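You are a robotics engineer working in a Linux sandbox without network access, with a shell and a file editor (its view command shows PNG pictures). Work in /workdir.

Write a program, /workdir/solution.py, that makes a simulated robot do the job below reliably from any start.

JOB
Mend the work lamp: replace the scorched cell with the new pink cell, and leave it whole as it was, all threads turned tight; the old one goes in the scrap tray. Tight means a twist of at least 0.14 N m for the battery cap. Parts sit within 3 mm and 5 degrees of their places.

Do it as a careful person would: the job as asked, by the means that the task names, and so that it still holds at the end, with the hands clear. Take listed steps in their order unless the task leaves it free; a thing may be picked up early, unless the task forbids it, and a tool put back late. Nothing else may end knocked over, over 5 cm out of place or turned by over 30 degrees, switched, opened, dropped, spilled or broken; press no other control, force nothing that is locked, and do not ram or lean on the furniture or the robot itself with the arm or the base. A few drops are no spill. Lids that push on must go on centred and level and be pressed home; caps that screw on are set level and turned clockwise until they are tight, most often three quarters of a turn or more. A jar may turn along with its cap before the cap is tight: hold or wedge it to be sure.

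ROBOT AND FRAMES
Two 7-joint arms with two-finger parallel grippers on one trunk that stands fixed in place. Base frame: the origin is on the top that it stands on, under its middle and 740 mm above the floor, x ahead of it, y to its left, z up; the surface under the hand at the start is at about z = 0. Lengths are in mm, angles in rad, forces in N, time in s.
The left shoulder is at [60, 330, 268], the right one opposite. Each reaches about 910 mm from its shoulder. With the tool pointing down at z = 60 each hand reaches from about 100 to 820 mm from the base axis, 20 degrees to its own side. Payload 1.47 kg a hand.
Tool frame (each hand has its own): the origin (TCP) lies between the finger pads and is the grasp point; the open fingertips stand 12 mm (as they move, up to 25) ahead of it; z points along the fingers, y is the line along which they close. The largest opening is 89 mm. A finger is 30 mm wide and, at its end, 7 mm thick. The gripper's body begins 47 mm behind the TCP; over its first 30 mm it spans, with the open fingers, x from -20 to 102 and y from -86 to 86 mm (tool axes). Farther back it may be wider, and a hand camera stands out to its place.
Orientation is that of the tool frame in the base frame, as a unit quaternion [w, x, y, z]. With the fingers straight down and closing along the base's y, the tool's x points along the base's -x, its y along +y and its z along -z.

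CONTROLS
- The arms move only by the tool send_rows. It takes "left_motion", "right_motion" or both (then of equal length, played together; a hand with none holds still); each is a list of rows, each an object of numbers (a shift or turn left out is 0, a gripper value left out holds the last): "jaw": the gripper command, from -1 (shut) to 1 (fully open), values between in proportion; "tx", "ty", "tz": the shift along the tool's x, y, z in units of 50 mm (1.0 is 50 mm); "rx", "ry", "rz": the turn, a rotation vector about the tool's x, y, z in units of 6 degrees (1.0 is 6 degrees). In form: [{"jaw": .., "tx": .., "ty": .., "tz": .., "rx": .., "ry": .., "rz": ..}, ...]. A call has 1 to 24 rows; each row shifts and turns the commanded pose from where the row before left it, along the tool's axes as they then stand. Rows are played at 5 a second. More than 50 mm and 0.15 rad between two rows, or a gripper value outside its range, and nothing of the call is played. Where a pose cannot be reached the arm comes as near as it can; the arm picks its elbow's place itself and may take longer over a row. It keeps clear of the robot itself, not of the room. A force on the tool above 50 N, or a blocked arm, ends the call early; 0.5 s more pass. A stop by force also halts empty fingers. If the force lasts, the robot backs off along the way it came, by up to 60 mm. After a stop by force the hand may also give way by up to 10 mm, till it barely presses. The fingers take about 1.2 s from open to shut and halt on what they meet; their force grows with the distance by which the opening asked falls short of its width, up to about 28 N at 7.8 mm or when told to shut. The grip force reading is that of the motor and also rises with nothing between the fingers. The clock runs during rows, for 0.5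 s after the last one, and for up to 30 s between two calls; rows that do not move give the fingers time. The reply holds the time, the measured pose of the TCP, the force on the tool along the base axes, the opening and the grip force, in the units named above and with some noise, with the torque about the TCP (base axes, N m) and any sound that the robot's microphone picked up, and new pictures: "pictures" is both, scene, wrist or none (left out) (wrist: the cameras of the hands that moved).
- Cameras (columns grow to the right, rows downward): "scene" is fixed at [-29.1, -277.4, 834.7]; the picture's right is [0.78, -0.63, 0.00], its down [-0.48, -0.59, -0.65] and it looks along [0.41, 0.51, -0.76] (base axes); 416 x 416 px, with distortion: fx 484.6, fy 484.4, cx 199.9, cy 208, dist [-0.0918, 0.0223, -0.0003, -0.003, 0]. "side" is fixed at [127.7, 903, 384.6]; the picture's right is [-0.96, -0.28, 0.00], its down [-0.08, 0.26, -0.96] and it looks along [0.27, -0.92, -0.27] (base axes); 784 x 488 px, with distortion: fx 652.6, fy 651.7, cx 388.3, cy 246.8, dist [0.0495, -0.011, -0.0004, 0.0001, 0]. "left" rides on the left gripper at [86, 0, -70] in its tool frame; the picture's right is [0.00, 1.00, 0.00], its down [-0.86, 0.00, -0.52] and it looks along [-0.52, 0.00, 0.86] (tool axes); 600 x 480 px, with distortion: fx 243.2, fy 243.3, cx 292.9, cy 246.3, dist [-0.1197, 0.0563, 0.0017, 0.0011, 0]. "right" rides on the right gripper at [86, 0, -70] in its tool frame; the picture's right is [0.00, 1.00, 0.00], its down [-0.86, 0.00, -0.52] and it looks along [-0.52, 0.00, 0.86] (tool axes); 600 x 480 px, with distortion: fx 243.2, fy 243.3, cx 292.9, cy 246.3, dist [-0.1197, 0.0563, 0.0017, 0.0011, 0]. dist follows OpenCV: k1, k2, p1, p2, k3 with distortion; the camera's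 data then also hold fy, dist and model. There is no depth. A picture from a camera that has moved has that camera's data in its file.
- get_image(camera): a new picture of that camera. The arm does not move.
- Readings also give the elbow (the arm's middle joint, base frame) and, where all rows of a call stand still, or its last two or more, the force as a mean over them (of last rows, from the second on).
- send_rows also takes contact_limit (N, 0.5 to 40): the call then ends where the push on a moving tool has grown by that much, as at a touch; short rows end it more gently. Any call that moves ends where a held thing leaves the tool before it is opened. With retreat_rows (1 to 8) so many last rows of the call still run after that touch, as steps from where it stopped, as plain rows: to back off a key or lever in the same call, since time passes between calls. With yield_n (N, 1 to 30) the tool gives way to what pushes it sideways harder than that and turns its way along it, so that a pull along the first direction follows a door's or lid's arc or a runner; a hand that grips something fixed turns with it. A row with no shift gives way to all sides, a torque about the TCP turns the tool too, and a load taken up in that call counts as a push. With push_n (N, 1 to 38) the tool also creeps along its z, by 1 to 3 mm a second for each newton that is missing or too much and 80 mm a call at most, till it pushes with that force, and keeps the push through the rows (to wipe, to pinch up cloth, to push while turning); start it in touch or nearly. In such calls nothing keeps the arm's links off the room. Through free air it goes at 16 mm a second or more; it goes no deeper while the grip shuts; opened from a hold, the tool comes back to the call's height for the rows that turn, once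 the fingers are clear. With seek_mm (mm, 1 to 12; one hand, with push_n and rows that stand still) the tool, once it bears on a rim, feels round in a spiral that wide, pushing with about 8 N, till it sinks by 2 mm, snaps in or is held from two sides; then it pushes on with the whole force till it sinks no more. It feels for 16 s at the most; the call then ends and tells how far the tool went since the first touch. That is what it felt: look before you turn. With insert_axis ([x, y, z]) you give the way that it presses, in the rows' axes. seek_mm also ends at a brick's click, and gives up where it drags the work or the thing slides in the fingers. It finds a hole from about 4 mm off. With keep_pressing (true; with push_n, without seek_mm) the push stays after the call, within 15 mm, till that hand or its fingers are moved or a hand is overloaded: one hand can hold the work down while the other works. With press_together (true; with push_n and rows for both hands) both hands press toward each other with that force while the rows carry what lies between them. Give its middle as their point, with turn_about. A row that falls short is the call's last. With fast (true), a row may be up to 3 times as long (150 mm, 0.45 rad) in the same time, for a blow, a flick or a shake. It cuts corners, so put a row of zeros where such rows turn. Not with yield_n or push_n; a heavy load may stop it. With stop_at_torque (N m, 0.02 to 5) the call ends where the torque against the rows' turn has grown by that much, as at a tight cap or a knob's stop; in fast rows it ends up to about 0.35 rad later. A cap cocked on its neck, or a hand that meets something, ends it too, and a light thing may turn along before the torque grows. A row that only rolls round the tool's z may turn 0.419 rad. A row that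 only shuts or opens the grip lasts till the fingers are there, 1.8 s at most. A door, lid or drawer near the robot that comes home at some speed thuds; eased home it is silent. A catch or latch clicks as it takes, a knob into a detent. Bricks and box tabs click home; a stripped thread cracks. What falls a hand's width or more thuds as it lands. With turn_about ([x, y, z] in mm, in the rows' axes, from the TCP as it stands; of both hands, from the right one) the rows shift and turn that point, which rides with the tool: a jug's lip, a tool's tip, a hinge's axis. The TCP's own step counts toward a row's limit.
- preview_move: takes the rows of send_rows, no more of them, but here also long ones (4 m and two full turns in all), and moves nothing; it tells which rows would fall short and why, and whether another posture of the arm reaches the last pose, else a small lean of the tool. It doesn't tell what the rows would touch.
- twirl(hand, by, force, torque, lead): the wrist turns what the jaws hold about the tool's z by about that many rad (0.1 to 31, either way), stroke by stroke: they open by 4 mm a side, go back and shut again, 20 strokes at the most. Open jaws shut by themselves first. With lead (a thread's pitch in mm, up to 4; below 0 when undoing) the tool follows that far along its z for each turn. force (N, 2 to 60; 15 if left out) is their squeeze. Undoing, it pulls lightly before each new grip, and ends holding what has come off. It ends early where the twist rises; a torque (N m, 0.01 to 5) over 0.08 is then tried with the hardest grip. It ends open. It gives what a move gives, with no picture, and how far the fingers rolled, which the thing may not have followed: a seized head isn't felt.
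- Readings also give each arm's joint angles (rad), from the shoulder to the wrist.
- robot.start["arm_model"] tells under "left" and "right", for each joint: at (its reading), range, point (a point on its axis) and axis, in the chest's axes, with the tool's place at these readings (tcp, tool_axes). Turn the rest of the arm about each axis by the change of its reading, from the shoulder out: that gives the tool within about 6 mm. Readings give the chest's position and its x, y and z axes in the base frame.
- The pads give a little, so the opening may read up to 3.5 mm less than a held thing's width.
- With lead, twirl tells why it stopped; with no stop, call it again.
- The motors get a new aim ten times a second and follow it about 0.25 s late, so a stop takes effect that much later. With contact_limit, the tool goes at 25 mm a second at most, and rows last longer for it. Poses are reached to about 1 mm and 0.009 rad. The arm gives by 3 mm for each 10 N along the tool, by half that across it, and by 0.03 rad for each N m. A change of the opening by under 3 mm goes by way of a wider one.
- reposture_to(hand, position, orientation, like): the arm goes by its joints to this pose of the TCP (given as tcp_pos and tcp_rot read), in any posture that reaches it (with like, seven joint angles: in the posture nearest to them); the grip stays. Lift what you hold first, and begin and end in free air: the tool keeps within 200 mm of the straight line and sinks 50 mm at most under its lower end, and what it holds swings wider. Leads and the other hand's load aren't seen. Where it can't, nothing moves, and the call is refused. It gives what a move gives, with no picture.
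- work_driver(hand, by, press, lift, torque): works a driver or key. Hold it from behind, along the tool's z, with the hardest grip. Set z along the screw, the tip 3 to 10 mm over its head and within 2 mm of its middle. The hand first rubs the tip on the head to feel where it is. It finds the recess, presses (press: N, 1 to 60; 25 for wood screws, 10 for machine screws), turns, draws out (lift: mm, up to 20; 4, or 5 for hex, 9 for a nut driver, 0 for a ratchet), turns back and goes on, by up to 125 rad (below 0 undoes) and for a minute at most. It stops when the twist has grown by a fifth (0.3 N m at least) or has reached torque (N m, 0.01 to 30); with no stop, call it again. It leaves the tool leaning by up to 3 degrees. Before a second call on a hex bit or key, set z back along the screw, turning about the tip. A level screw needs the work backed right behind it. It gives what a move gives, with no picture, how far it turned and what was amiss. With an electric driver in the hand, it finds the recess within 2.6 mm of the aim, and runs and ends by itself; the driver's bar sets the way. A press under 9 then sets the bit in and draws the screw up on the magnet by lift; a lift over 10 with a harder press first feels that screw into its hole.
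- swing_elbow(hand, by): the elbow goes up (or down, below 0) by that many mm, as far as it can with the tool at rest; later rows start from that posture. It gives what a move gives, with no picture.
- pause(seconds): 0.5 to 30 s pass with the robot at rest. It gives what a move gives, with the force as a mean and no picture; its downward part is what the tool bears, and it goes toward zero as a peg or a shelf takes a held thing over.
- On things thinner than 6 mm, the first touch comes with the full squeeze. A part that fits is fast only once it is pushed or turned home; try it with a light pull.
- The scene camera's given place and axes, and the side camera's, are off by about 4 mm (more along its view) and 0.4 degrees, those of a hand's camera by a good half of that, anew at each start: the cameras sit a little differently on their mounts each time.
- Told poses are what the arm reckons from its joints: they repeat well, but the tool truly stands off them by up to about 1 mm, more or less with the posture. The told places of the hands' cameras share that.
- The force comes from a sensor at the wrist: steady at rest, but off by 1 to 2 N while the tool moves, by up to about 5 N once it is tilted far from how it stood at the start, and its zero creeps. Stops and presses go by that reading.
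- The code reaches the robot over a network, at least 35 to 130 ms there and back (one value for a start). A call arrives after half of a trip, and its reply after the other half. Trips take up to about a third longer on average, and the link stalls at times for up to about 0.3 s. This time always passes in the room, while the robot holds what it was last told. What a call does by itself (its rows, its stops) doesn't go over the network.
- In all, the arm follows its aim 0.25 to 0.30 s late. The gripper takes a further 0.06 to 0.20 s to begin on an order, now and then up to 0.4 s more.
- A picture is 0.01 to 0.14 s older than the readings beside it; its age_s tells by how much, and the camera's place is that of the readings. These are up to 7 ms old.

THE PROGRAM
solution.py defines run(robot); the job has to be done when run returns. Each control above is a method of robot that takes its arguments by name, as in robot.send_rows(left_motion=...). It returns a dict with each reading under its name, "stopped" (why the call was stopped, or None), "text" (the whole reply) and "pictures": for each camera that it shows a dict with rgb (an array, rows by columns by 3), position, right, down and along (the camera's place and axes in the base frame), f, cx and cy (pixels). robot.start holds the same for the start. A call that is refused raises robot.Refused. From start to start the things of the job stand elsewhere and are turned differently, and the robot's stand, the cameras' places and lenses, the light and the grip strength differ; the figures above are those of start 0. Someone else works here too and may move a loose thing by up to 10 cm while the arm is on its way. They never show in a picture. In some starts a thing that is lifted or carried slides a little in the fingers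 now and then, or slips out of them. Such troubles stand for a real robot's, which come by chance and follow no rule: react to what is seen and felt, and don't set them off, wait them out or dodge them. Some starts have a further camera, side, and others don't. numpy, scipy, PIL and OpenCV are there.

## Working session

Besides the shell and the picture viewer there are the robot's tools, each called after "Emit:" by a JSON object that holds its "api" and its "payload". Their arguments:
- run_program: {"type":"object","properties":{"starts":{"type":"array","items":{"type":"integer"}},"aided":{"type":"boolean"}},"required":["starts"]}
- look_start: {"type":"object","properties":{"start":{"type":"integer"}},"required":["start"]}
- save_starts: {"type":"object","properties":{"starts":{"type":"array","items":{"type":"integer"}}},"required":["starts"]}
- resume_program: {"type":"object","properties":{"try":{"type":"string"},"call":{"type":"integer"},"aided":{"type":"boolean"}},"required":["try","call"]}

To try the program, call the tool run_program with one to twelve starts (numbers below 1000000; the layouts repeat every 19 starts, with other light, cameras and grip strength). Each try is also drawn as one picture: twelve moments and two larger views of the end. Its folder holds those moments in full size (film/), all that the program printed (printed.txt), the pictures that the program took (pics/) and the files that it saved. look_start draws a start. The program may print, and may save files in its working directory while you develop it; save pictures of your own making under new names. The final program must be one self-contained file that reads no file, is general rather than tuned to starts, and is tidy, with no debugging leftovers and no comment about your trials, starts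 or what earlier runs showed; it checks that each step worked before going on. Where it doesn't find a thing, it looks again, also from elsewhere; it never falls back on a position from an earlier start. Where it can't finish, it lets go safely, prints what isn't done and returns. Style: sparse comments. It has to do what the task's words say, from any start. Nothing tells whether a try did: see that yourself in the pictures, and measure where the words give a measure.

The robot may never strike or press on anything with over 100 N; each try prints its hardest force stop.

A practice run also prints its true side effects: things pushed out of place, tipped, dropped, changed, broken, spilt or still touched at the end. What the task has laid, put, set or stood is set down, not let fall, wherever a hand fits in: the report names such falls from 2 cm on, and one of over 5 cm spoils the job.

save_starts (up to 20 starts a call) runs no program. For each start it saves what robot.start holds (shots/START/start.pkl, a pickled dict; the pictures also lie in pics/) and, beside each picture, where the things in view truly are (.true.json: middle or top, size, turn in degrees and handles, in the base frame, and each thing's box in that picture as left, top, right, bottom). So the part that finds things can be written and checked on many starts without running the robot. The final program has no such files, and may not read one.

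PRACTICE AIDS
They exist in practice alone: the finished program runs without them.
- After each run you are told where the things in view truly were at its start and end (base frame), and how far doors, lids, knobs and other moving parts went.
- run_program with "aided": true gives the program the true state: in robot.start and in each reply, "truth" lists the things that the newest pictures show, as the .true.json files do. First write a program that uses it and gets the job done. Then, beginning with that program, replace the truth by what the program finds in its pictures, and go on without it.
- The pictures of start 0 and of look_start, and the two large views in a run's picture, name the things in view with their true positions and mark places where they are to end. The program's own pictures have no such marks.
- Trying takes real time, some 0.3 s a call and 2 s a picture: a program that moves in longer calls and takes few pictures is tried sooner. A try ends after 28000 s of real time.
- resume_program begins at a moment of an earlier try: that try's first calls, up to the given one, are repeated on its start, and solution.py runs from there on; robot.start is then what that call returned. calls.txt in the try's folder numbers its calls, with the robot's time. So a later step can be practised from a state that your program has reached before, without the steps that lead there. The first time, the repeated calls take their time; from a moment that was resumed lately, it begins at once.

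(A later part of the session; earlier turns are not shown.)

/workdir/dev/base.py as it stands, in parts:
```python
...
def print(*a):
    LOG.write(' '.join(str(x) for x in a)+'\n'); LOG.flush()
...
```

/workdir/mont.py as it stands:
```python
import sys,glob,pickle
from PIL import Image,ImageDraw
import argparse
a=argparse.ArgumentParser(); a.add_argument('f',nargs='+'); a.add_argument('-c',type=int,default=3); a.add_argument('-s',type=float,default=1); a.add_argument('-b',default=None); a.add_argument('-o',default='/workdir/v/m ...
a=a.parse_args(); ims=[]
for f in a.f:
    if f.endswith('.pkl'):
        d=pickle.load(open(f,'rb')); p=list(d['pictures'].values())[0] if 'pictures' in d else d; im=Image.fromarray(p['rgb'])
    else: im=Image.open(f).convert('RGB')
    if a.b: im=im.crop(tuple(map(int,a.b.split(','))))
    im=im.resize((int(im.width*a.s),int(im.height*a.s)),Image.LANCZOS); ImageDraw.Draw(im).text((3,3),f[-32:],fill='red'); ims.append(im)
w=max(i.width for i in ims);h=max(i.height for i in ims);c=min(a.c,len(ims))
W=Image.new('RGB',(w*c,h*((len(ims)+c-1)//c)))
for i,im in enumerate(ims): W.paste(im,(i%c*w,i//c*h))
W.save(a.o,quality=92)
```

Emit:
{"api": "run_program", "payload": {"starts": [1,2,3,4,5,6,7,8,9,10,13,14], "aided": true}}

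```text
start 1: the program ran to its end; ended at 206 s after 146 calls; force stops 0; side effects: none; picture: runs/006_start1/film.png
truly, at the start (base frame, mm): pink cell middle [371.0, -210.0, 45.0], turned -125.0 degrees; battery cap middle [322.0, -30.0, 79.0], turned -90.0 degrees; scrap tin top [352.0, 167.0, 14.0], turned -90.0 degrees; scrap tray middle [352.0, 167.0, 25.0], turned -90.0 degrees; work lamp middle [320.0, -8.0, 40.0], turned -90.0 degrees; repair board middle [367.0, -8.0, 13.0], turned -90.0 degrees; work lamp leaflet middle [629.0, 48.0, 133.0], turned -96.0 degrees; folded t-shirt middle [318.0, 435.0, 52.0], turned -90.0 degrees; blue t-shirt middle [329.0, -451.0, 25.0], its own corners (two of the hem, then the upper outer ends) [[328.0, -365.0, 2.0], [296.0, -449.0, 14.0], [428.0, -428.0, 1.0], [255.0, -435.0, 1.0]], the middle of its top edge [416.0, -517.0, 3.0], 19% lying open; folded t-shirt middle [322.0, 430.0, 31.0], turned -89.0 degrees; folded t-shirt middle [325.0, 434.0, 10.0], turned -91.0 degrees
truly, at the end (base frame, mm): pink cell middle [325.0, -30.0, 53.0], turned -134.0 degrees; battery cap middle [325.0, -29.0, 79.0], turned 91.0 degrees; scorched cell middle [353.0, 168.0, 49.0], turned -89.0 degrees; scrap tin top [352.0, 167.0, 14.0], turned -90.0 degrees; work lamp middle [326.0, -8.0, 40.0], turned -99.0 degrees; repair board middle [367.0, -8.0, 13.0], turned -90.0 degrees; scrap tray middle [352.0, 167.0, 25.0], turned -90.0 degrees; work lamp leaflet middle [629.0, 48.0, 133.0], turned -96.0 degrees; folded t-shirt middle [318.0, 435.0, 52.0], turned -90.0 degrees; folded t-shirt middle [322.0, 430.0, 31.0], turned -89.0 degrees; folded t-shirt middle [325.0, 434.0, 10.0], turned -91.0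 degrees; blue t-shirt middle [329.0, -451.0, 25.0], its own corners (two of the hem, then the upper outer ends) [[328.0, -365.0, 2.0], [296.0, -449.0, 14.0], [428.0, -428.0, 1.0], [255.0, -435.0, 1.0]], the middle of its top edge [416.0, -517.0, 3.0], 19% lying open

start 2: the program ran to its end; ended at 200 s after 146 calls; force stops 0; side effects: none; picture: runs/006_start2/film.png
truly, at the start (base frame, mm): pink cell middle [253.0, -131.0, 45.0], turned -169.0 degrees; battery cap middle [322.0, -30.0, 79.0], turned -90.0 degrees; scrap tin top [352.0, 167.0, 14.0], turned -90.0 degrees; work lamp leaflet middle [616.0, -41.0, 133.0], turned -90.0 degrees; work lamp middle [321.0, -8.0, 40.0], turned -90.0 degrees; scrap tray middle [352.0, 167.0, 25.0], turned -90.0 degrees; repair board middle [367.0, -8.0, 13.0], turned -90.0 degrees; blue t-shirt middle [329.0, -450.0, 25.0], its own corners (two of the hem, then the upper outer ends) [[328.0, -365.0, 2.0], [296.0, -449.0, 14.0], [429.0, -428.0, 1.0], [255.0, -435.0, 1.0]], the middle of its top edge [416.0, -517.0, 3.0], 19% lying open; folded t-shirt middle [317.0, 435.0, 52.0], turned -90.0 degrees; teal t-shirt middle [590.0, -531.0, 25.0], its own corners (two of the hem, then the upper outer ends) [[504.0, -532.0, 2.0], [588.0, -564.0, 14.0], [568.0, -432.0, 1.0], [574.0, -604.0, 1.0]], the middle of its top edge [656.0, -444.0, 3.0], 19% lying open; folded t-shirt middle [322.0, 430.0, 31.0], turned -89.0 degrees
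truly, at the end (base frame, mm): pink cell middle [322.0, -29.0, 53.0], turned -175.0 degrees; battery cap middle [322.0, -30.0, 79.0], turned 84.0 degrees; scorched cell middle [352.0, 167.0, 49.0], turned -90.0 degrees; scrap tin top [352.0, 167.0, 14.0], turned -90.0 degrees; work lamp middle [323.0, -8.0, 40.0], turned -95.0 degrees; repair board middle [367.0, -8.0, 13.0], turned -90.0 degrees; scrap tray middle [352.0, 167.0, 25.0], turned -90.0 degrees; work lamp leaflet middle [616.0, -41.0, 133.0], turned -90.0 degrees; folded t-shirt middle [317.0, 435.0, 52.0], turned -90.0 degrees; folded t-shirt middle [322.0, 430.0, 31.0], turned -89.0 degrees; folded t-shirt middle [325.0, 434.0, 10.0], turned -91.0 degrees; blue t-shirt middle [329.0, -450.0, 25.0], its own corners (two of the hem, then the upper outer ends) [[328.0, -365.0, 2.0], [296.0, -449.0, 14.0], [429.0, -428.0, 1.0], [255.0, -435.0, 1.0]], the middle of its top edge [416.0, -517.0, 3.0], 19% lying open

start 3: the program ran to its end; ended at 205 s after 146 calls; force stops 0; side effects: none; picture: runs/006_start3/film.png
truly, at the start (base frame, mm): pink cell middle [407.0, -199.0, 45.0], turned 137.0 degrees; battery cap middle [322.0, 20.0, 79.0], turned -90.0 degrees; scrap tin top [352.0, 217.0, 14.0], turned -90.0 degrees; scrap tray middle [352.0, 217.0, 25.0], turned -90.0 degrees; work lamp middle [320.0, 42.0, 40.0], turned -90.0 degrees; repair board middle [367.0, 42.0, 13.0], turned -90.0 degrees; work lamp leaflet middle [638.0, 146.0, 133.0], turned -88.0 degrees; blue t-shirt middle [329.0, -400.0, 25.0], its own corners (two of the hem, then the upper outer ends) [[328.0, -315.0, 2.0], [296.0, -399.0, 14.0], [429.0, -378.0, 1.0], [255.0, -385.0, 1.0]],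 the middle of its top edge [416.0, -467.0, 3.0], 19% lying open; folded t-shirt middle [317.0, 485.0, 52.0], turned -90.0 degrees; folded t-shirt middle [322.0, 480.0, 31.0], turned -89.0 degrees
truly, at the end (base frame, mm): pink cell middle [321.0, 22.0, 53.0], turned 130.0 degrees; battery cap middle [322.0, 21.0, 79.0], turned 84.0 degrees; scorched cell middle [353.0, 217.0, 49.0], turned -86.0 degrees; scrap tin top [352.0, 217.0, 14.0], turned -90.0 degrees; work lamp middle [320.0, 43.0, 40.0], turned -90.0 degrees; repair board middle [367.0, 42.0, 13.0], turned -90.0 degrees; scrap tray middle [352.0, 217.0, 25.0], turned -90.0 degrees; folded t-shirt middle [317.0, 485.0, 52.0], turned -90.0 degrees; folded t-shirt middle [322.0, 480.0, 31.0], turned -89.0 degrees; work lamp leaflet middle [638.0, 146.0, 133.0], turned -88.0 degrees; folded t-shirt middle [325.0, 484.0, 10.0], turned -91.0 degrees; blue t-shirt middle [329.0, -400.0, 25.0], its own corners (two of the hem, then the upper outer ends) [[328.0, -315.0, 2.0], [296.0, -399.0, 14.0], [429.0, -378.0, 1.0], [255.0, -385.0, 1.0]], the middle of its top edge [416.0, -467.0, 3.0], 19% lying open

start 4: the program ran to its end; ended at 196 s after 143 calls; force stops 0; side effects: none; picture: runs/006_start4/film.png
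truly, at the start (base frame, mm): pink cell middle [320.0, -169.0, 45.0], turned -145.0 degrees; battery cap middle [322.0, 20.0, 79.0], turned -90.0 degrees; scrap tin top [352.0, 217.0, 14.0], turned -90.0 degrees; work lamp middle [320.0, 42.0, 40.0], turned -90.0 degrees; scrap tray middle [352.0, 217.0, 25.0], turned -90.0 degrees; repair board middle [367.0, 42.0, 13.0], turned -90.0 degrees; work lamp leaflet middle [607.0, 150.0, 133.0], turned -91.0 degrees; blue t-shirt middle [329.0, -400.0, 25.0], its own corners (two of the hem, then the upper outer ends) [[328.0, -315.0, 2.0], [296.0, -399.0, 14.0], [429.0, -378.0, 1.0], [255.0, -385.0, 1.0]], the middle of its top edge [416.0, -467.0, 3.0], 19% lying open; folded t-shirt middle [317.0, 485.0, 52.0], turned -90.0 degrees; folded t-shirt middle [322.0, 480.0, 31.0], turned -89.0 degrees
truly, at the end (base frame, mm): pink cell middle [323.0, 19.0, 53.0], turned -147.0 degrees; battery cap middle [323.0, 18.0, 79.0], turned 84.0 degrees; scorched cell middle [353.0, 217.0, 49.0], turned -87.0 degrees; scrap tin top [352.0, 217.0, 14.0], turned -90.0 degrees; work lamp middle [320.0, 40.0, 40.0], turned -88.0 degrees; repair board middle [367.0, 42.0, 13.0], turned -90.0 degrees; scrap tray middle [352.0, 217.0, 25.0], turned -90.0 degrees; work lamp leaflet middle [607.0, 150.0, 133.0], turned -91.0 degrees; folded t-shirt middle [317.0, 485.0, 52.0], turned -90.0 degrees; folded t-shirt middle [322.0, 480.0, 31.0], turned -89.0 degrees; folded t-shirt middle [325.0, 484.0, 10.0], turned -91.0 degrees; blue t-shirt middle [329.0, -400.0, 25.0], its own corners (two of the hem, then the upper outer ends) [[328.0, -315.0, 2.0], [296.0, -399.0, 14.0], [429.0, -378.0, 1.0], [255.0, -385.0, 1.0]], the middle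 of its top edge [416.0, -467.0, 3.0], 19% lying open

start 5: the program ran to its end; ended at 215 s after 146 calls; force stops 0; side effects: none; picture: runs/006_start5/film.png
truly, at the start (base frame, mm): pink cell middle [263.0, -173.0, 45.0], turned -49.0 degrees; battery cap middle [322.0, -30.0, 79.0], turned -90.0 degrees; scrap tin top [352.0, 167.0, 14.0], turned -90.0 degrees; scrap tray middle [352.0, 167.0, 25.0], turned -90.0 degrees; work lamp middle [320.0, -8.0, 40.0], turned -90.0 degrees; work lamp leaflet middle [644.0, 65.0, 133.0], turned -91.0 degrees; repair board middle [367.0, -8.0, 13.0], turned -90.0 degrees; folded t-shirt middle [318.0, 435.0, 52.0], turned -90.0 degrees; folded t-shirt middle [322.0, 430.0, 31.0], turned -89.0 degrees; folded t-shirt middle [325.0, 434.0, 10.0], turned -91.0 degrees; blue t-shirt middle [329.0, -451.0, 25.0], its own corners (two of the hem, then the upper outer ends) [[328.0, -365.0, 2.0], [296.0, -449.0, 14.0], [428.0, -428.0, 1.0], [255.0, -435.0, 1.0]], the middle of its top edge [416.0, -517.0, 3.0], 19% lying open
truly, at the end (base frame, mm): pink cell middle [319.0, -33.0, 53.0], turned -53.0 degrees; battery cap middle [319.0, -33.0, 79.0], turned 92.0 degrees; scorched cell middle [353.0, 168.0, 49.0], turned -90.0 degrees; scrap tin top [352.0, 167.0, 14.0], turned -90.0 degrees; work lamp middle [313.0, -12.0, 40.0], turned -77.0 degrees; repair board middle [367.0, -8.0, 13.0], turned -90.0 degrees; scrap tray middle [352.0, 167.0, 25.0], turned -90.0 degrees; folded t-shirt middle [318.0, 435.0, 52.0], turned -90.0 degrees; work lamp leaflet middle [644.0, 65.0, 133.0], turned -91.0 degrees; folded t-shirt middle [322.0, 430.0, 31.0], turned -89.0 degrees; folded t-shirt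 middle [325.0, 434.0, 10.0], turned -91.0 degrees; blue t-shirt middle [329.0, -451.0, 25.0], its own corners (two of the hem, then the upper outer ends) [[328.0, -365.0, 2.0], [296.0, -449.0, 14.0], [428.0, -428.0, 1.0], [255.0, -435.0, 1.0]], the middle of its top edge [416.0, -517.0, 3.0], 19% lying open

start 6: the program ran to its end; ended at 198 s after 142 calls; force stops 0; side effects: none; picture: runs/006_start6/film.png
truly, at the start (base frame, mm): pink cell middle [283.0, -89.0, 45.0], turned -144.0 degrees; battery cap middle [272.0, 20.0, 79.0], turned -90.0 degrees; scrap tin top [302.0, 217.0, 14.0], turned -90.0 degrees; scrap tray middle [302.0, 217.0, 25.0], turned -90.0 degrees; work lamp middle [270.0, 42.0, 40.0], turned -90.0 degrees; folded t-shirt middle [267.0, 485.0, 52.0], turned -90.0 degrees; repair board middle [317.0, 42.0, 13.0], turned -90.0 degrees; folded t-shirt middle [272.0, 480.0, 31.0], turned -89.0 degrees; work lamp leaflet middle [574.0, -57.0, 133.0], turned -84.0 degrees; folded t-shirt middle [275.0, 484.0, 10.0], turned -91.0 degrees
truly, at the end (base frame, mm): pink cell middle [275.0, 22.0, 53.0], turned -145.0 degrees; battery cap middle [274.0, 21.0, 79.0], turned 91.0 degrees; scorched cell middle [304.0, 217.0, 49.0], turned -84.0 degrees; scrap tin top [302.0, 218.0, 14.0], turned -90.0 degrees; work lamp middle [273.0, 43.0, 40.0], turned -91.0 degrees; repair board middle [317.0, 43.0, 13.0], turned -90.0 degrees; scrap tray middle [302.0, 218.0, 25.0], turned -90.0 degrees; folded t-shirt middle [267.0, 485.0, 52.0], turned -90.0 degrees; work lamp leaflet middle [574.0, -57.0, 133.0], turned -84.0 degrees; folded t-shirt middle [272.0, 480.0, 31.0], turned -89.0 degrees; folded t-shirt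 middle [275.0, 484.0, 10.0], turned -91.0 degrees; blue t-shirt middle [279.0, -400.0, 25.0], its own corners (two of the hem, then the upper outer ends) [[278.0, -315.0, 2.0], [246.0, -399.0, 14.0], [379.0, -378.0, 1.0], [205.0, -385.0, 1.0]], the middle of its top edge [366.0, -467.0, 3.0], 19% lying open

start 7: the program ran to its end; ended at 222 s after 147 calls; force stops 0; side effects: none; picture: runs/006_start7/film.png
truly, at the start (base frame, mm): pink cell middle [383.0, -156.0, 45.0], turned 137.0 degrees; battery cap middle [322.0, -30.0, 79.0], turned -90.0 degrees; scrap tin top [352.0, 167.0, 14.0], turned -90.0 degrees; scrap tray middle [352.0, 167.0, 25.0], turned -90.0 degrees; work lamp middle [320.0, -8.0, 40.0], turned -90.0 degrees; work lamp leaflet middle [621.0, -1.0, 133.0], turned -94.0 degrees; folded t-shirt middle [318.0, 435.0, 52.0], turned -90.0 degrees; repair board middle [367.0, -8.0, 13.0], turned -90.0 degrees; folded t-shirt middle [322.0, 430.0, 31.0], turned -89.0 degrees; folded t-shirt middle [325.0, 434.0, 10.0], turned -91.0 degrees; blue t-shirt middle [329.0, -451.0, 25.0], its own corners (two of the hem, then the upper outer ends) [[328.0, -365.0, 2.0], [296.0, -449.0, 14.0], [428.0, -428.0, 1.0], [255.0, -435.0, 1.0]], the middle of its top edge [416.0, -517.0, 3.0], 19% lying open
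truly, at the end (base frame, mm): pink cell middle [321.0, -33.0, 53.0], turned 137.0 degrees; battery cap middle [322.0, -32.0, 79.0], turned 75.0 degrees; scorched cell middle [351.0, 168.0, 49.0], turned -87.0 degrees; scrap tin top [352.0, 167.0, 14.0], turned -90.0 degrees; work lamp middle [319.0, -10.0, 40.0], turned -88.0 degrees; repair board middle [367.0, -8.0, 13.0], turned -90.0 degrees; scrap tray middle [352.0, 167.0, 25.0], turned -90.0 degrees; work lamp leaflet middle [621.0, -1.0, 133.0], turned -94.0 degrees; folded t-shirt middle [318.0, 435.0, 52.0], turned -90.0 degrees; folded t-shirt middle [322.0, 430.0, 31.0], turned -89.0 degrees; folded t-shirt middle [325.0, 434.0, 10.0], turned -91.0 degrees; blue t-shirt middle [329.0, -451.0, 25.0], its own corners (two of the hem, then the upper outer ends) [[328.0, -365.0, 2.0], [296.0, -449.0, 14.0], [428.0, -428.0, 1.0], [255.0, -435.0, 1.0]], the middle of its top edge [416.0, -517.0, 3.0], 19% lying open

start 8: the program ran to its end; ended at 195 s after 142 calls; force stops 0; side effects: none; picture: runs/006_start8/film.png
truly, at the start (base frame, mm): pink cell middle [365.0, -179.0, 45.0], turned -21.0 degrees; battery cap middle [322.0, 20.0, 79.0], turned -90.0 degrees; scrap tin top [352.0, 217.0, 14.0], turned -90.0 degrees; work lamp middle [320.0, 42.0, 40.0], turned -90.0 degrees; scrap tray middle [352.0, 217.0, 25.0], turned -90.0 degrees; repair board middle [367.0, 42.0, 13.0], turned -90.0 degrees; work lamp leaflet middle [614.0, 89.0, 133.0], turned -89.0 degrees; folded t-shirt middle [317.0, 485.0, 52.0], turned -90.0 degrees; folded t-shirt middle [322.0, 480.0, 31.0], turned -89.0 degrees; blue t-shirt middle [329.0, -400.0, 25.0], its own corners (two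 of the hem, then the upper outer ends) [[328.0, -315.0, 2.0], [296.0, -399.0, 14.0], [429.0, -378.0, 1.0], [255.0, -385.0, 1.0]], the middle of its top edge [416.0, -467.0, 3.0], 19% lying open
truly, at the end (base frame, mm): pink cell middle [321.0, 21.0, 53.0], turned -22.0 degrees; battery cap middle [321.0, 21.0, 79.0], turned 91.0 degrees; scorched cell middle [351.0, 218.0, 49.0], turned -98.0 degrees; scrap tin top [352.0, 217.0, 14.0], turned -90.0 degrees; work lamp middle [320.0, 43.0, 40.0], turned -91.0 degrees; repair board middle [367.0, 42.0, 13.0], turned -90.0 degrees; scrap tray middle [352.0, 217.0, 25.0], turned -90.0 degrees; work lamp leaflet middle [614.0, 89.0, 133.0], turned -89.0 degrees; folded t-shirt middle [317.0, 485.0, 52.0], turned -90.0 degrees; folded t-shirt middle [322.0, 480.0, 31.0], turned -89.0 degrees; folded t-shirt middle [325.0, 484.0, 10.0], turned -91.0 degrees; blue t-shirt middle [329.0, -400.0, 25.0], its own corners (two of the hem, then the upper outer ends) [[328.0, -315.0, 2.0], [296.0, -399.0, 14.0], [429.0, -378.0, 1.0], [255.0, -385.0, 1.0]], the middle of its top edge [416.0, -467.0, 3.0], 19% lying open

start 9: the program ran to its end; ended at 202 s after 143 calls; force stops 0; side effects: none; picture: runs/006_start9/film.png
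truly, at the start (base frame, mm): pink cell middle [231.0, -133.0, 45.0], turned 123.0 degrees; battery cap middle [272.0, 70.0, 79.0], turned -90.0 degrees; scrap tin top [302.0, 267.0, 14.0], turned -90.0 degrees; work lamp leaflet middle [589.0, 11.0, 133.0], turned -92.0 degrees; scrap tray middle [302.0, 267.0, 25.0], turned -90.0 degrees; work lamp middle [270.0, 92.0, 40.0], turned -90.0 degrees; repair board middle [317.0, 92.0, 13.0], turned -90.0 degrees; folded t-shirt middle [268.0, 535.0, 52.0], turned -90.0 degrees; folded t-shirt middle [272.0, 530.0, 31.0], turned -89.0 degrees; folded t-shirt middle [275.0, 534.0, 10.0], turned -91.0 degrees; blue t-shirt middle [279.0, -351.0, 25.0], its own corners (two of the hem, then the upper outer ends) [[278.0, -265.0, 2.0], [246.0, -349.0, 14.0], [378.0, -328.0, 1.0], [205.0, -335.0, 1.0]], the middle of its top edge [366.0, -417.0, 3.0], 19% lying open
truly, at the end (base frame, mm): pink cell middle [272.0, 70.0, 53.0], turned 117.0 degrees; battery cap middle [272.0, 71.0, 79.0], turned 84.0 degrees; scorched cell middle [303.0, 267.0, 49.0], turned -89.0 degrees; scrap tin top [302.0, 267.0, 14.0], turned -90.0 degrees; work lamp middle [272.0, 93.0, 40.0], turned -95.0 degrees; repair board middle [317.0, 92.0, 13.0], turned -90.0 degrees; scrap tray middle [302.0, 267.0, 25.0], turned -90.0 degrees; folded t-shirt middle [268.0, 535.0, 52.0], turned -90.0 degrees; folded t-shirt middle [272.0, 530.0, 31.0], turned -89.0 degrees; work lamp leaflet middle [589.0, 11.0, 133.0], turned -92.0 degrees; folded t-shirt middle [275.0, 534.0, 10.0], turned -91.0 degrees; blue t-shirt middle [279.0, -351.0, 25.0], its own corners (two of the hem, then the upper outer ends) [[278.0, -265.0, 2.0], [246.0, -349.0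, 14.0], [378.0, -328.0, 1.0], [205.0, -335.0, 1.0]], the middle of its top edge [366.0, -417.0, 3.0], 19% lying open

start 10: the program ran to its end; ended at 195 s after 144 calls; force stops 0; side effects: none; picture: runs/006_start10/film.png
truly, at the start (base frame, mm): pink cell middle [313.0, -135.0, 45.0], turned 143.0 degrees; battery cap middle [322.0, 20.0, 79.0], turned -90.0 degrees; scrap tin top [352.0, 217.0, 14.0], turned -90.0 degrees; scrap tray middle [352.0, 217.0, 25.0], turned -90.0 degrees; work lamp middle [320.0, 42.0, 40.0], turned -90.0 degrees; folded t-shirt middle [317.0, 485.0, 52.0], turned -90.0 degrees; work lamp leaflet middle [627.0, -37.0, 133.0], turned -93.0 degrees; folded t-shirt middle [322.0, 480.0, 31.0], turned -89.0 degrees; repair board middle [367.0, 42.0, 13.0], turned -90.0 degrees; folded t-shirt middle [325.0, 484.0, 10.0], turned -91.0 degrees
truly, at the end (base frame, mm): pink cell middle [321.0, 22.0, 53.0], turned 130.0 degrees; battery cap middle [321.0, 22.0, 79.0], turned 76.0 degrees; scorched cell middle [354.0, 217.0, 49.0], turned -88.0 degrees; scrap tin top [352.0, 217.0, 14.0], turned -90.0 degrees; work lamp middle [324.0, 44.0, 40.0], turned -103.0 degrees; repair board middle [367.0, 42.0, 13.0], turned -90.0 degrees; scrap tray middle [352.0, 217.0, 25.0], turned -90.0 degrees; work lamp leaflet middle [627.0, -37.0, 133.0], turned -93.0 degrees; folded t-shirt middle [317.0, 485.0, 52.0], turned -90.0 degrees; folded t-shirt middle [322.0, 480.0, 31.0], turned -89.0 degrees; folded t-shirt middle [325.0, 484.0, 10.0], turned -91.0 degrees; blue t-shirt middle [329.0, -400.0, 25.0], its own corners (two of the hem, then the upper outer ends) [[328.0, -315.0, 2.0], [296.0, -399.0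, 14.0], [429.0, -378.0, 1.0], [255.0, -385.0, 1.0]], the middle of its top edge [416.0, -467.0, 3.0], 19% lying open

start 13: the program ran to its end; ended at 200 s after 142 calls; force stops 0; side effects: none; picture: runs/006_start13/film.png
truly, at the start (base frame, mm): pink cell middle [287.0, -188.0, 45.0], turned -141.0 degrees; battery cap middle [322.0, -80.0, 79.0], turned -90.0 degrees; scrap tin top [352.0, 117.0, 14.0], turned -90.0 degrees; scrap tray middle [352.0, 117.0, 25.0], turned -90.0 degrees; work lamp middle [320.0, -58.0, 40.0], turned -90.0 degrees; repair board middle [367.0, -58.0, 13.0], turned -90.0 degrees; work lamp leaflet middle [618.0, -116.0, 133.0], turned -89.0 degrees; folded t-shirt middle [318.0, 385.0, 52.0], turned -90.0 degrees; folded t-shirt middle [322.0, 380.0, 31.0], turned -89.0 degrees
truly, at the end (base frame, mm): pink cell middle [323.0, -80.0, 53.0], turned -142.0 degrees; battery cap middle [322.0, -79.0, 79.0], turned 100.0 degrees; scorched cell middle [352.0, 118.0, 49.0], turned -90.0 degrees; scrap tin top [352.0, 117.0, 14.0], turned -90.0 degrees; work lamp middle [321.0, -57.0, 40.0], turned -90.0 degrees; repair board middle [367.0, -58.0, 13.0], turned -90.0 degrees; scrap tray middle [352.0, 117.0, 25.0], turned -90.0 degrees; work lamp leaflet middle [618.0, -116.0, 133.0], turned -89.0 degrees; folded t-shirt middle [318.0, 385.0, 52.0], turned -90.0 degrees; folded t-shirt middle [322.0, 380.0, 31.0], turned -89.0 degrees; folded t-shirt middle [325.0, 384.0, 10.0], turned -91.0 degrees; blue t-shirt middle [329.0, -501.0, 25.0], its own corners (two of the hem, then the upper outer ends) [[328.0, -415.0, 2.0], [296.0, -499.0, 14.0], [428.0, -478.0, 1.0], [255.0, -485.0, 1.0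]], the middle of its top edge [416.0, -567.0, 3.0], 19% lying open

start 14: the program ran to its end; ended at 218 s after 148 calls; force stops 0; side effects: none; picture: runs/006_start14/film.png
truly, at the start (base frame, mm): pink cell middle [296.0, -155.0, 45.0], turned 119.0 degrees; battery cap middle [322.0, -30.0, 79.0], turned -90.0 degrees; scrap tin top [352.0, 167.0, 14.0], turned -90.0 degrees; scrap tray middle [352.0, 167.0, 25.0], turned -90.0 degrees; work lamp middle [320.0, -8.0, 40.0], turned -90.0 degrees; work lamp leaflet middle [615.0, 58.0, 133.0], turned -87.0 degrees; repair board middle [367.0, -8.0, 13.0], turned -90.0 degrees; folded t-shirt middle [318.0, 435.0, 52.0], turned -90.0 degrees; folded t-shirt middle [322.0, 430.0, 31.0], turned -89.0 degrees; blue t-shirt middle [329.0, -451.0, 25.0], its own corners (two of the hem, then the upper outer ends) [[328.0, -365.0, 2.0], [296.0, -449.0, 14.0], [428.0, -428.0, 1.0], [255.0, -435.0, 1.0]], the middle of its top edge [416.0, -517.0, 3.0], 19% lying open; folded t-shirt middle [325.0, 434.0, 10.0], turned -91.0 degrees
truly, at the end (base frame, mm): pink cell middle [317.0, -33.0, 53.0], turned 112.0 degrees; battery cap middle [318.0, -33.0, 79.0], turned 67.0 degrees; scorched cell middle [352.0, 167.0, 49.0], turned -87.0 degrees; scrap tin top [352.0, 167.0, 14.0], turned -90.0 degrees; work lamp middle [314.0, -11.0, 40.0], turned -83.0 degrees; repair board middle [367.0, -8.0, 13.0], turned -90.0 degrees; scrap tray middle [352.0, 167.0, 25.0], turned -90.0 degrees; work lamp leaflet middle [615.0, 58.0, 133.0], turned -87.0 degrees; folded t-shirt middle [318.0, 435.0, 52.0], turned -90.0 degrees; folded t-shirt middle [322.0, 430.0, 31.0], turned -89.0 degrees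; folded t-shirt middle [325.0, 434.0, 10.0], turned -91.0 degrees; blue t-shirt middle [329.0, -451.0, 25.0], its own corners (two of the hem, then the upper outer ends) [[328.0, -365.0, 2.0], [296.0, -449.0, 14.0], [428.0, -428.0, 1.0], [255.0, -435.0, 1.0]], the middle of its top edge [416.0, -517.0, 3.0], 19% lying open
```

```bash
cd /workdir; cat > dev/inhand.py <<'E'
import glob,pickle,numpy as np,re,sys
for d in sorted(glob.glob(sys.argv[1])):
    out=[]; pk=[]
    for f in sorted(glob.glob(d+'/p*.pkl')):
        r=pickle.load(open(f,'rb')); tag=f[:-4].split('_')[-1]
        T={t['name']:t for t in r['truth']}
        n={'capheld':'battery cap','oldheld':'scorched cell','pinkheld':'pink cell'}.get(tag)
        if n and n in T:
            o=np.array(T[n]['centre'])-r['last']['right_tcp_pos']
            out.append('%s%d,%d,%d/%d'%(tag[0],*np.round(o),T[n]['tilt']))
        if tag in('survey','pink'): pk.append(tuple(int(v) for v in T['pink cell']['centre']))
    print(d[9:],r['last']['time_s'],set(pk),' '.join(out))
    L=open(d+'/log.txt').read().split('\n')
    print('    g',sorted(set(round(float(x)) for l in L if l.startswith('jaw 0') for x in re.findall(r' g (\S+)',l))),'Tz',[re.search(r'T \[\S+ \S+ (\S+)\]',l).group(1) for l in L if l.startswith('send')][-9:], set(re.sub(r'\d+','',l.split('stop ',1)[1])[:200] for l in L if ' stop ' in l and 'None []' not in l and 'changed by as much' not in l))
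E
python3 dev/inhand.py 'runs/006*'
```

```text
start1 206.2 {(371, -210, 45)} c-1,-1,-18/0 c0,0,-18/0 c-1,0,-19/0 o0,0,-45/0 o1,0,-46/0 o0,-1,-45/0 p1,0,-45/0 p1,0,-45/0 p2,-1,-45/0 p2,0,-44/0 p1,0,-45/0 c1,0,-16/0 c1,0,-17/0 c2,0,-17/0
    g [27, 28] Tz ['0.04', '0.04', '0.05', '0.03', '0.05', '0.06', '0.12', '0.2', '0.25'] {"stopped in row  (right hand): it sank and bears again, or is held from two sides; the commanded pose is now t ['the right tool went since the first touch: [-., ., -.]']"}
start10 195.4 {(313, -135, 45)} c-1,0,-17/0 c-1,0,-18/0 c-2,0,-18/0 o-1,-1,-45/1 o-1,0,-45/1 o-1,0,-45/1 p1,-1,-46/0 p1,0,-46/0 p1,0,-46/0 c0,0,-17/0 c-1,0,-16/0 c0,0,-17/0
    g [27, 28] Tz ['0.03', '0.02', '0.02', '0.03', '0.08', '0.15', '0.2', '0.21', '0.31'] set()
start13 200.2 {(287, -188, 45)} c0,0,-18/0 c0,0,-17/0 c-1,0,-18/0 o0,0,-46/1 o1,0,-46/1 o0,0,-46/1 p1,0,-44/0 p1,1,-44/0 p1,0,-44/0 c0,0,-16/0 c0,0,-17/0 c0,0,-17/0
    g [27, 28, 29] Tz ['0.03', '0.03', '0.03', '0.03', '0.04', '0.05', '0.12', '0.18', '0.25'] {"None ['head pan, tilt: [-., .]']"}
start14 217.4 {(296, -155, 45)} c-1,0,-18/0 c-1,0,-17/0 c-1,0,-18/0 o0,0,-45/1 o0,0,-44/1 o0,0,-44/1 p1,1,-44/1 p1,0,-44/1 p1,1,-44/1 p1,0,-44/1 p2,0,-43/1 c2,1,-14/0 c2,0,-14/0 c2,1,-14/0
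    g [27, 28] Tz ['0.02', '0.03', '0.0', '0.03', '0.03', '0.1', '0.18', '0.17', '0.29'] {"None ['the right tool went since the first touch: [-., -., -.]']"}
start2 199.9 {(253, -131, 45)} c-2,0,-18/0 c-2,-1,-18/0 c-1,-1,-19/0 o0,0,-45/0 o0,0,-44/0 o-1,-1,-45/0 p1,0,-46/0 p1,0,-46/0 p2,0,-47/0 p1,0,-47/0 p1,0,-46/1 c0,0,-16/0 c0,0,-16/0 c1,0,-17/0
    g [28] Tz ['0.03', '0.03', '0.04', '0.02', '0.04', '0.11', '0.17', '0.24', '0.39'] {"stopped in row  (right hand): it sank and bears again, or is held from two sides; the commanded pose is now t ['the right tool went since the first touch: [-., -., -.]']"}
start3 205.0 {(407, -199, 45)} c-1,0,-17/1 c-2,1,-17/0 c-2,0,-17/0 o-1,0,-44/1 o-1,-1,-44/1 o-1,0,-45/1 p2,0,-46/1 p2,1,-47/1 p2,0,-46/1 p3,1,-46/1 p2,0,-46/1 c0,0,-17/0 c0,0,-17/0 c0,0,-17/0
    g [26] Tz ['0.03', '0.03', '0.03', '0.03', '0.06', '0.15', '0.22', '0.24', '0.32'] {"stopped in row  (right hand): it sank and bears again, or is held from two sides; the commanded pose is now t ['the right tool went since the first touch: [-., -., -.]']"}
start4 195.9 {(320, -169, 45)} c0,0,-17/0 c0,-1,-17/0 c0,0,-18/0 o0,0,-45/0 o0,0,-45/0 o0,-1,-45/0 p1,0,-46/1 p1,1,-46/1 p1,0,-46/1 c1,0,-17/0 c0,-1,-17/0 c0,-1,-18/0
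    g [27, 28] Tz ['0.02', '0.03', '0.03', '0.03', '0.05', '0.12', '0.2', '0.24', '0.34'] set()
start5 215.1 {(263, -173, 45)} c0,0,-18/0 c0,0,-18/1 c0,0,-18/0 o0,0,-46/0 o0,1,-46/0 o0,0,-46/0 p1,0,-46/0 p1,0,-46/0 p0,0,-46/0 p1,0,-46/0 p-2,0,-46/5 c0,0,-17/0 c0,0,-18/0 c0,0,-18/0
    g [27, 28] Tz ['0.02', '0.03', '0.02', '0.03', '0.04', '0.12', '0.2', '0.24', '0.34'] {"None ['the right tool went since the first touch: [., -., .]']"}
start6 197.5 {(283, -89, 45)} c0,-1,-17/1 c-1,0,-16/0 c-1,0,-16/0 o0,0,-45/0 o0,0,-46/0 o1,0,-45/0 p2,0,-47/0 p2,0,-46/0 p2,0,-47/0 c1,0,-17/0 c1,0,-17/0 c0,0,-18/0
    g [27, 28] Tz ['0.03', '0.02', '0.04', '0.03', '0.03', '0.05', '0.14', '0.19', '0.25'] set()
start7 222.1 {(383, -156, 45)} c-1,0,-17/1 c-1,0,-18/1 c-1,0,-18/1 o0,0,-46/0 o0,1,-44/0 o0,0,-46/0 p0,1,-44/0 p0,0,-44/1 p0,0,-44/0 p0,0,-44/0 p-2,0,-44/5 c0,0,-17/0 c0,0,-17/0 c-1,0,-18/0
    g [28] Tz ['0.03', '0.02', '0.03', '0.02', '0.05', '0.1', '0.18', '0.21', '0.4'] {"None ['the right tool went since the first touch: [., -., .]']"}
start8 195.4 {(365, -179, 45)} c-1,0,-18/0 c-1,1,-18/0 c-1,0,-18/0 o-1,0,-46/0 o-1,0,-46/0 o-1,1,-46/0 p-1,0,-46/0 p-1,1,-46/0 p-1,1,-46/0 c1,0,-17/0 c1,1,-17/0 c0,0,-18/0
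    g [27, 28] Tz ['0.03', '0.03', '0.03', '0.03', '0.04', '0.06', '0.11', '0.19', '0.25'] set()
start9 201.7 {(231, -133, 45)} c-1,0,-17/0 c-2,0,-17/0 c-1,0,-18/0 o1,0,-45/1 o1,0,-45/1 o1,0,-44/1 p1,0,-46/0 p1,-1,-46/0 p1,0,-46/0 c0,-1,-17/0 c0,0,-17/0 c0,0,-18/0
    g [27, 28] Tz ['0.03', '0.01', '0.02', '0.03', '0.06', '0.14', '0.13', '0.24', '0.35'] set()
```

```bash
cd /workdir; for d in runs/006*; do echo $d $(grep 'T work lamp' $d/log.txt | sed 's/.*lamp \[\(.*\)\.0, \(.*\)\.0, 40.0\] \(\S*\).0 .*/\1,\2,\3/' | tr '\n' ' '); done; tail -16 runs/006_start10/log.txt | head -10 | cut -c1-120;  tail -16 runs/006_start13/log.txt | head -10| cut -c1-120; python3 mont.py runs/006*/p01*.pkl -c 4 -b 0,0,600,300 -s 0.8
```

```text
runs/006_start1 320,-8,-90.0 320,-8,-90.0 320,-8,-88.0 320,-8,-89.0 320,-8,-89.0 320,-8,-89.0 320,-8,-89.0 320,-8,-89.0 320,-8,-89.0 320,-8,-89.0 326,-8,-99.0
runs/006_start10 320,42,-90.0 320,42,-90.0 320,42,-87.0 320,42,-88.0 320,42,-88.0 320,42,-88.0 320,41,-87.0 320,41,-87.0 324,44,-103.0
runs/006_start13 320,-58,-90.0 320,-58,-90.0 321,-58,-90.0 321,-58,-90.0 321,-58,-90.0 321,-58,-90.0 321,-58,-90.0 321,-58,-90.0 321,-57,-90.0
runs/006_start14 320,-8,-90.0 320,-8,-90.0 319,-7,-87.0 319,-7,-87.0 319,-7,-87.0 319,-7,-87.0 319,-7,-87.0 309,-15,-76.0 309,-15,-76.0 309,-15,-76.0 314,-11,-83.0
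runs/006_start2 321,-8,-90.0 321,-8,-90.0 T work lamp [320.0, -8.0, 41.0] -89.0 1 [10.0, 71.0] [90.0, 55.0, 60.0] 321,-8,-90.0 321,-8,-90.0 321,-8,-90.0 321,-8,-90.0 321,-8,-90.0 321,-8,-90.0 321,-8,-90.0 323,-8,-95.0
runs/006_start3 320,42,-90.0 320,42,-90.0 318,43,-85 318,43,-85.0 318,43,-85.0 318,43,-85.0 318,43,-85.0 318,42,-84.0 318,42,-84.0 318,42,-84.0 320,43,-90.0
runs/006_start4 320,42,-90.0 320,42,-90.0 317,41,-82.0 317,41,-82.0 317,41,-82.0 317,41,-82.0 318,40,-84.0 318,40,-84.0 320,40,-88.0
runs/006_start5 320,-8,-90.0 320,-8,-90.0 320,-8,-90.0 320,-8,-90.0 320,-8,-90.0 320,-8,-90.0 320,-8,-90.0 T work lamp [313.0, -12.0, 43.0] -72.0 4 [10.0, 76.0] [90.0, 55.0, 60.0] 311,-13,-71.0 311,-13,-71.0 313,-12,-77.0
runs/006_start6 270,42,-90.0 270,42,-90.0 269,43,-88 271,42,-89.0 271,42,-89.0 271,42,-89.0 271,42,-89.0 271,42,-89.0 273,43,-91.0
runs/006_start7 320,-8,-90.0 320,-8,-90.0 T work lamp [319.0, -8.0, 41.0] -86.0 1 [10.0, 71.0] [90.0, 55.0, 60.0] 320,-8,-87.0 320,-8,-87.0 320,-8,-87.0 320,-8,-87.0 T work lamp [315.0, -12.0, 43.0] -75.0 5 [10.0, 76.0] [90.0, 55.0, 60.0] 313,-13,-74.0 313,-13,-74.0 319,-10,-88.0
runs/006_start8 320,42,-90.0 320,42,-90.0 320,42,-89 320,42,-90.0 320,42,-90.0 320,42,-90.0 320,42,-90.0 320,42,-90.0 320,43,-91.0
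runs/006_start9 270,92,-90.0 270,92,-90.0 270,92,-89.0 271,92,-89.0 271,92,-89.0 271,92,-89.0 271,92,-89.0 271,92,-89.0 272,93,-95.0
send 185.7 r [326.1  18.9  97. ] az 10.9 F [4.3, -4.5, 8.5] T [-0.04, -0.1, 0.03] w 34.0 g 27.8 stop None []
send 186.5 r [326.   18.5  97. ] az 2.7 F [4.1, -4.3, 8.6] T [-0.04, -0.13, 0.03] w 34.0 g 28.1 stop None []
send 187.3 r [325.8  18.3  96.9] az -5.2 F [4.2, -3.4, 6.8] T [-0.03, -0.17, 0.02] w 34.0 g 27.9 stop None []
send 188.1 r [326.1  18.   96.7] az -12.9 F [3.0, -5.4, 9.5] T [0.0, 0.01, 0.02] w 34.0 g 28.1 stop None []
send 188.9 r [324.7  17.3  96.8] az -21.2 F [2.1, -7.6, 9.4] T [-0.06, 0.05, 0.03] w 34.0 g 27.9 stop None []
send 189.7 r [324.5  17.2  96.8] az -29.0 F [1.7, -7.6, 9.5] T [-0.04, 0.05, 0.08] w 34.0 g 28.2 stop None []
send 190.5 r [323.7  17.1  96.8] az -37.0 F [0.0, -6.3, 7.8] T [0.01, 0.06, 0.15] w 34.0 g 27.8 stop None []
send 191.3 r [323.1  17.   96.7] az -44.8 F [-0.3, -6.1, 7.8] T [-0.02, 0.02, 0.2] w 34.0 g 27.7 stop None []
send 192.0 r [321.1  18.5  96.5] az -52.4 F [-3.7, -5.1, 8.7] T [-0.01, 0.02, 0.21] w 34.0 g 27.6 stop None []
send 192.8 r [321.9  20.   96.6] az -60.7 F [-0.9, -1.6, 6.9] T [-0.06, 0.08, 0.31] w 34.0 g 28.2 stop None []
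send 189.7 r [323.8 -79.1  97.6] az 27.1 F [1.5, -1.5, 6.9] T [-0.15, -0.09, 0.03] w 34.8 g 28.1 stop None ['head pan, t
send 190.6 r [323.8 -79.3  97.5] az 19.2 F [1.2, -1.7, 7.3] T [-0.1, -0.07, 0.03] w 34.8 g 28.2 stop None ['head pan, ti
send 191.4 r [323.9 -79.4  97.5] az 11.3 F [0.0, -2.2, 9.9] T [-0.18, -0.09, 0.03] w 34.8 g 28.0 stop None ['head pan, t
send 192.3 r [323.9 -79.5  97.4] az 3.0 F [1.0, -1.3, 7.4] T [-0.15, -0.12, 0.03] w 34.8 g 28.3 stop None ['head pan, ti
send 193.1 r [323.9 -79.5  97.3] az -4.8 F [1.2, -3.6, 8.4] T [-0.12, 0.0, 0.03] w 34.8 g 28.1 stop None ['head pan, til
send 194.0 r [323.9 -79.6  97.3] az -12.9 F [0.7, -3.5, 8.8] T [-0.13, -0.07, 0.04] w 34.8 g 27.4 stop None ['head pan, 
send 194.8 r [323.7 -79.7  97.2] az -20.8 F [0.7, -3.8, 8.9] T [-0.1, 0.11, 0.05] w 34.8 g 28.0 stop None ['head pan, ti
send 195.7 r [323.7 -79.8  97.2] az -28.6 F [0.6, -3.7, 8.9] T [-0.09, 0.07, 0.12] w 34.8 g 27.7 stop None ['head pan, t
send 196.6 r [323.5 -80.   97.2] az -36.6 F [1.8, -2.8, 6.1] T [-0.09, 0.08, 0.18] w 34.8 g 28.2 stop None ['head pan, t
send 197.4 r [323.5 -80.1  97.2] az -44.4 F [0.9, -4.1, 8.8] T [-0.06, 0.15, 0.25] w 34.8 g 28.1 stop None ['head pan, t
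```

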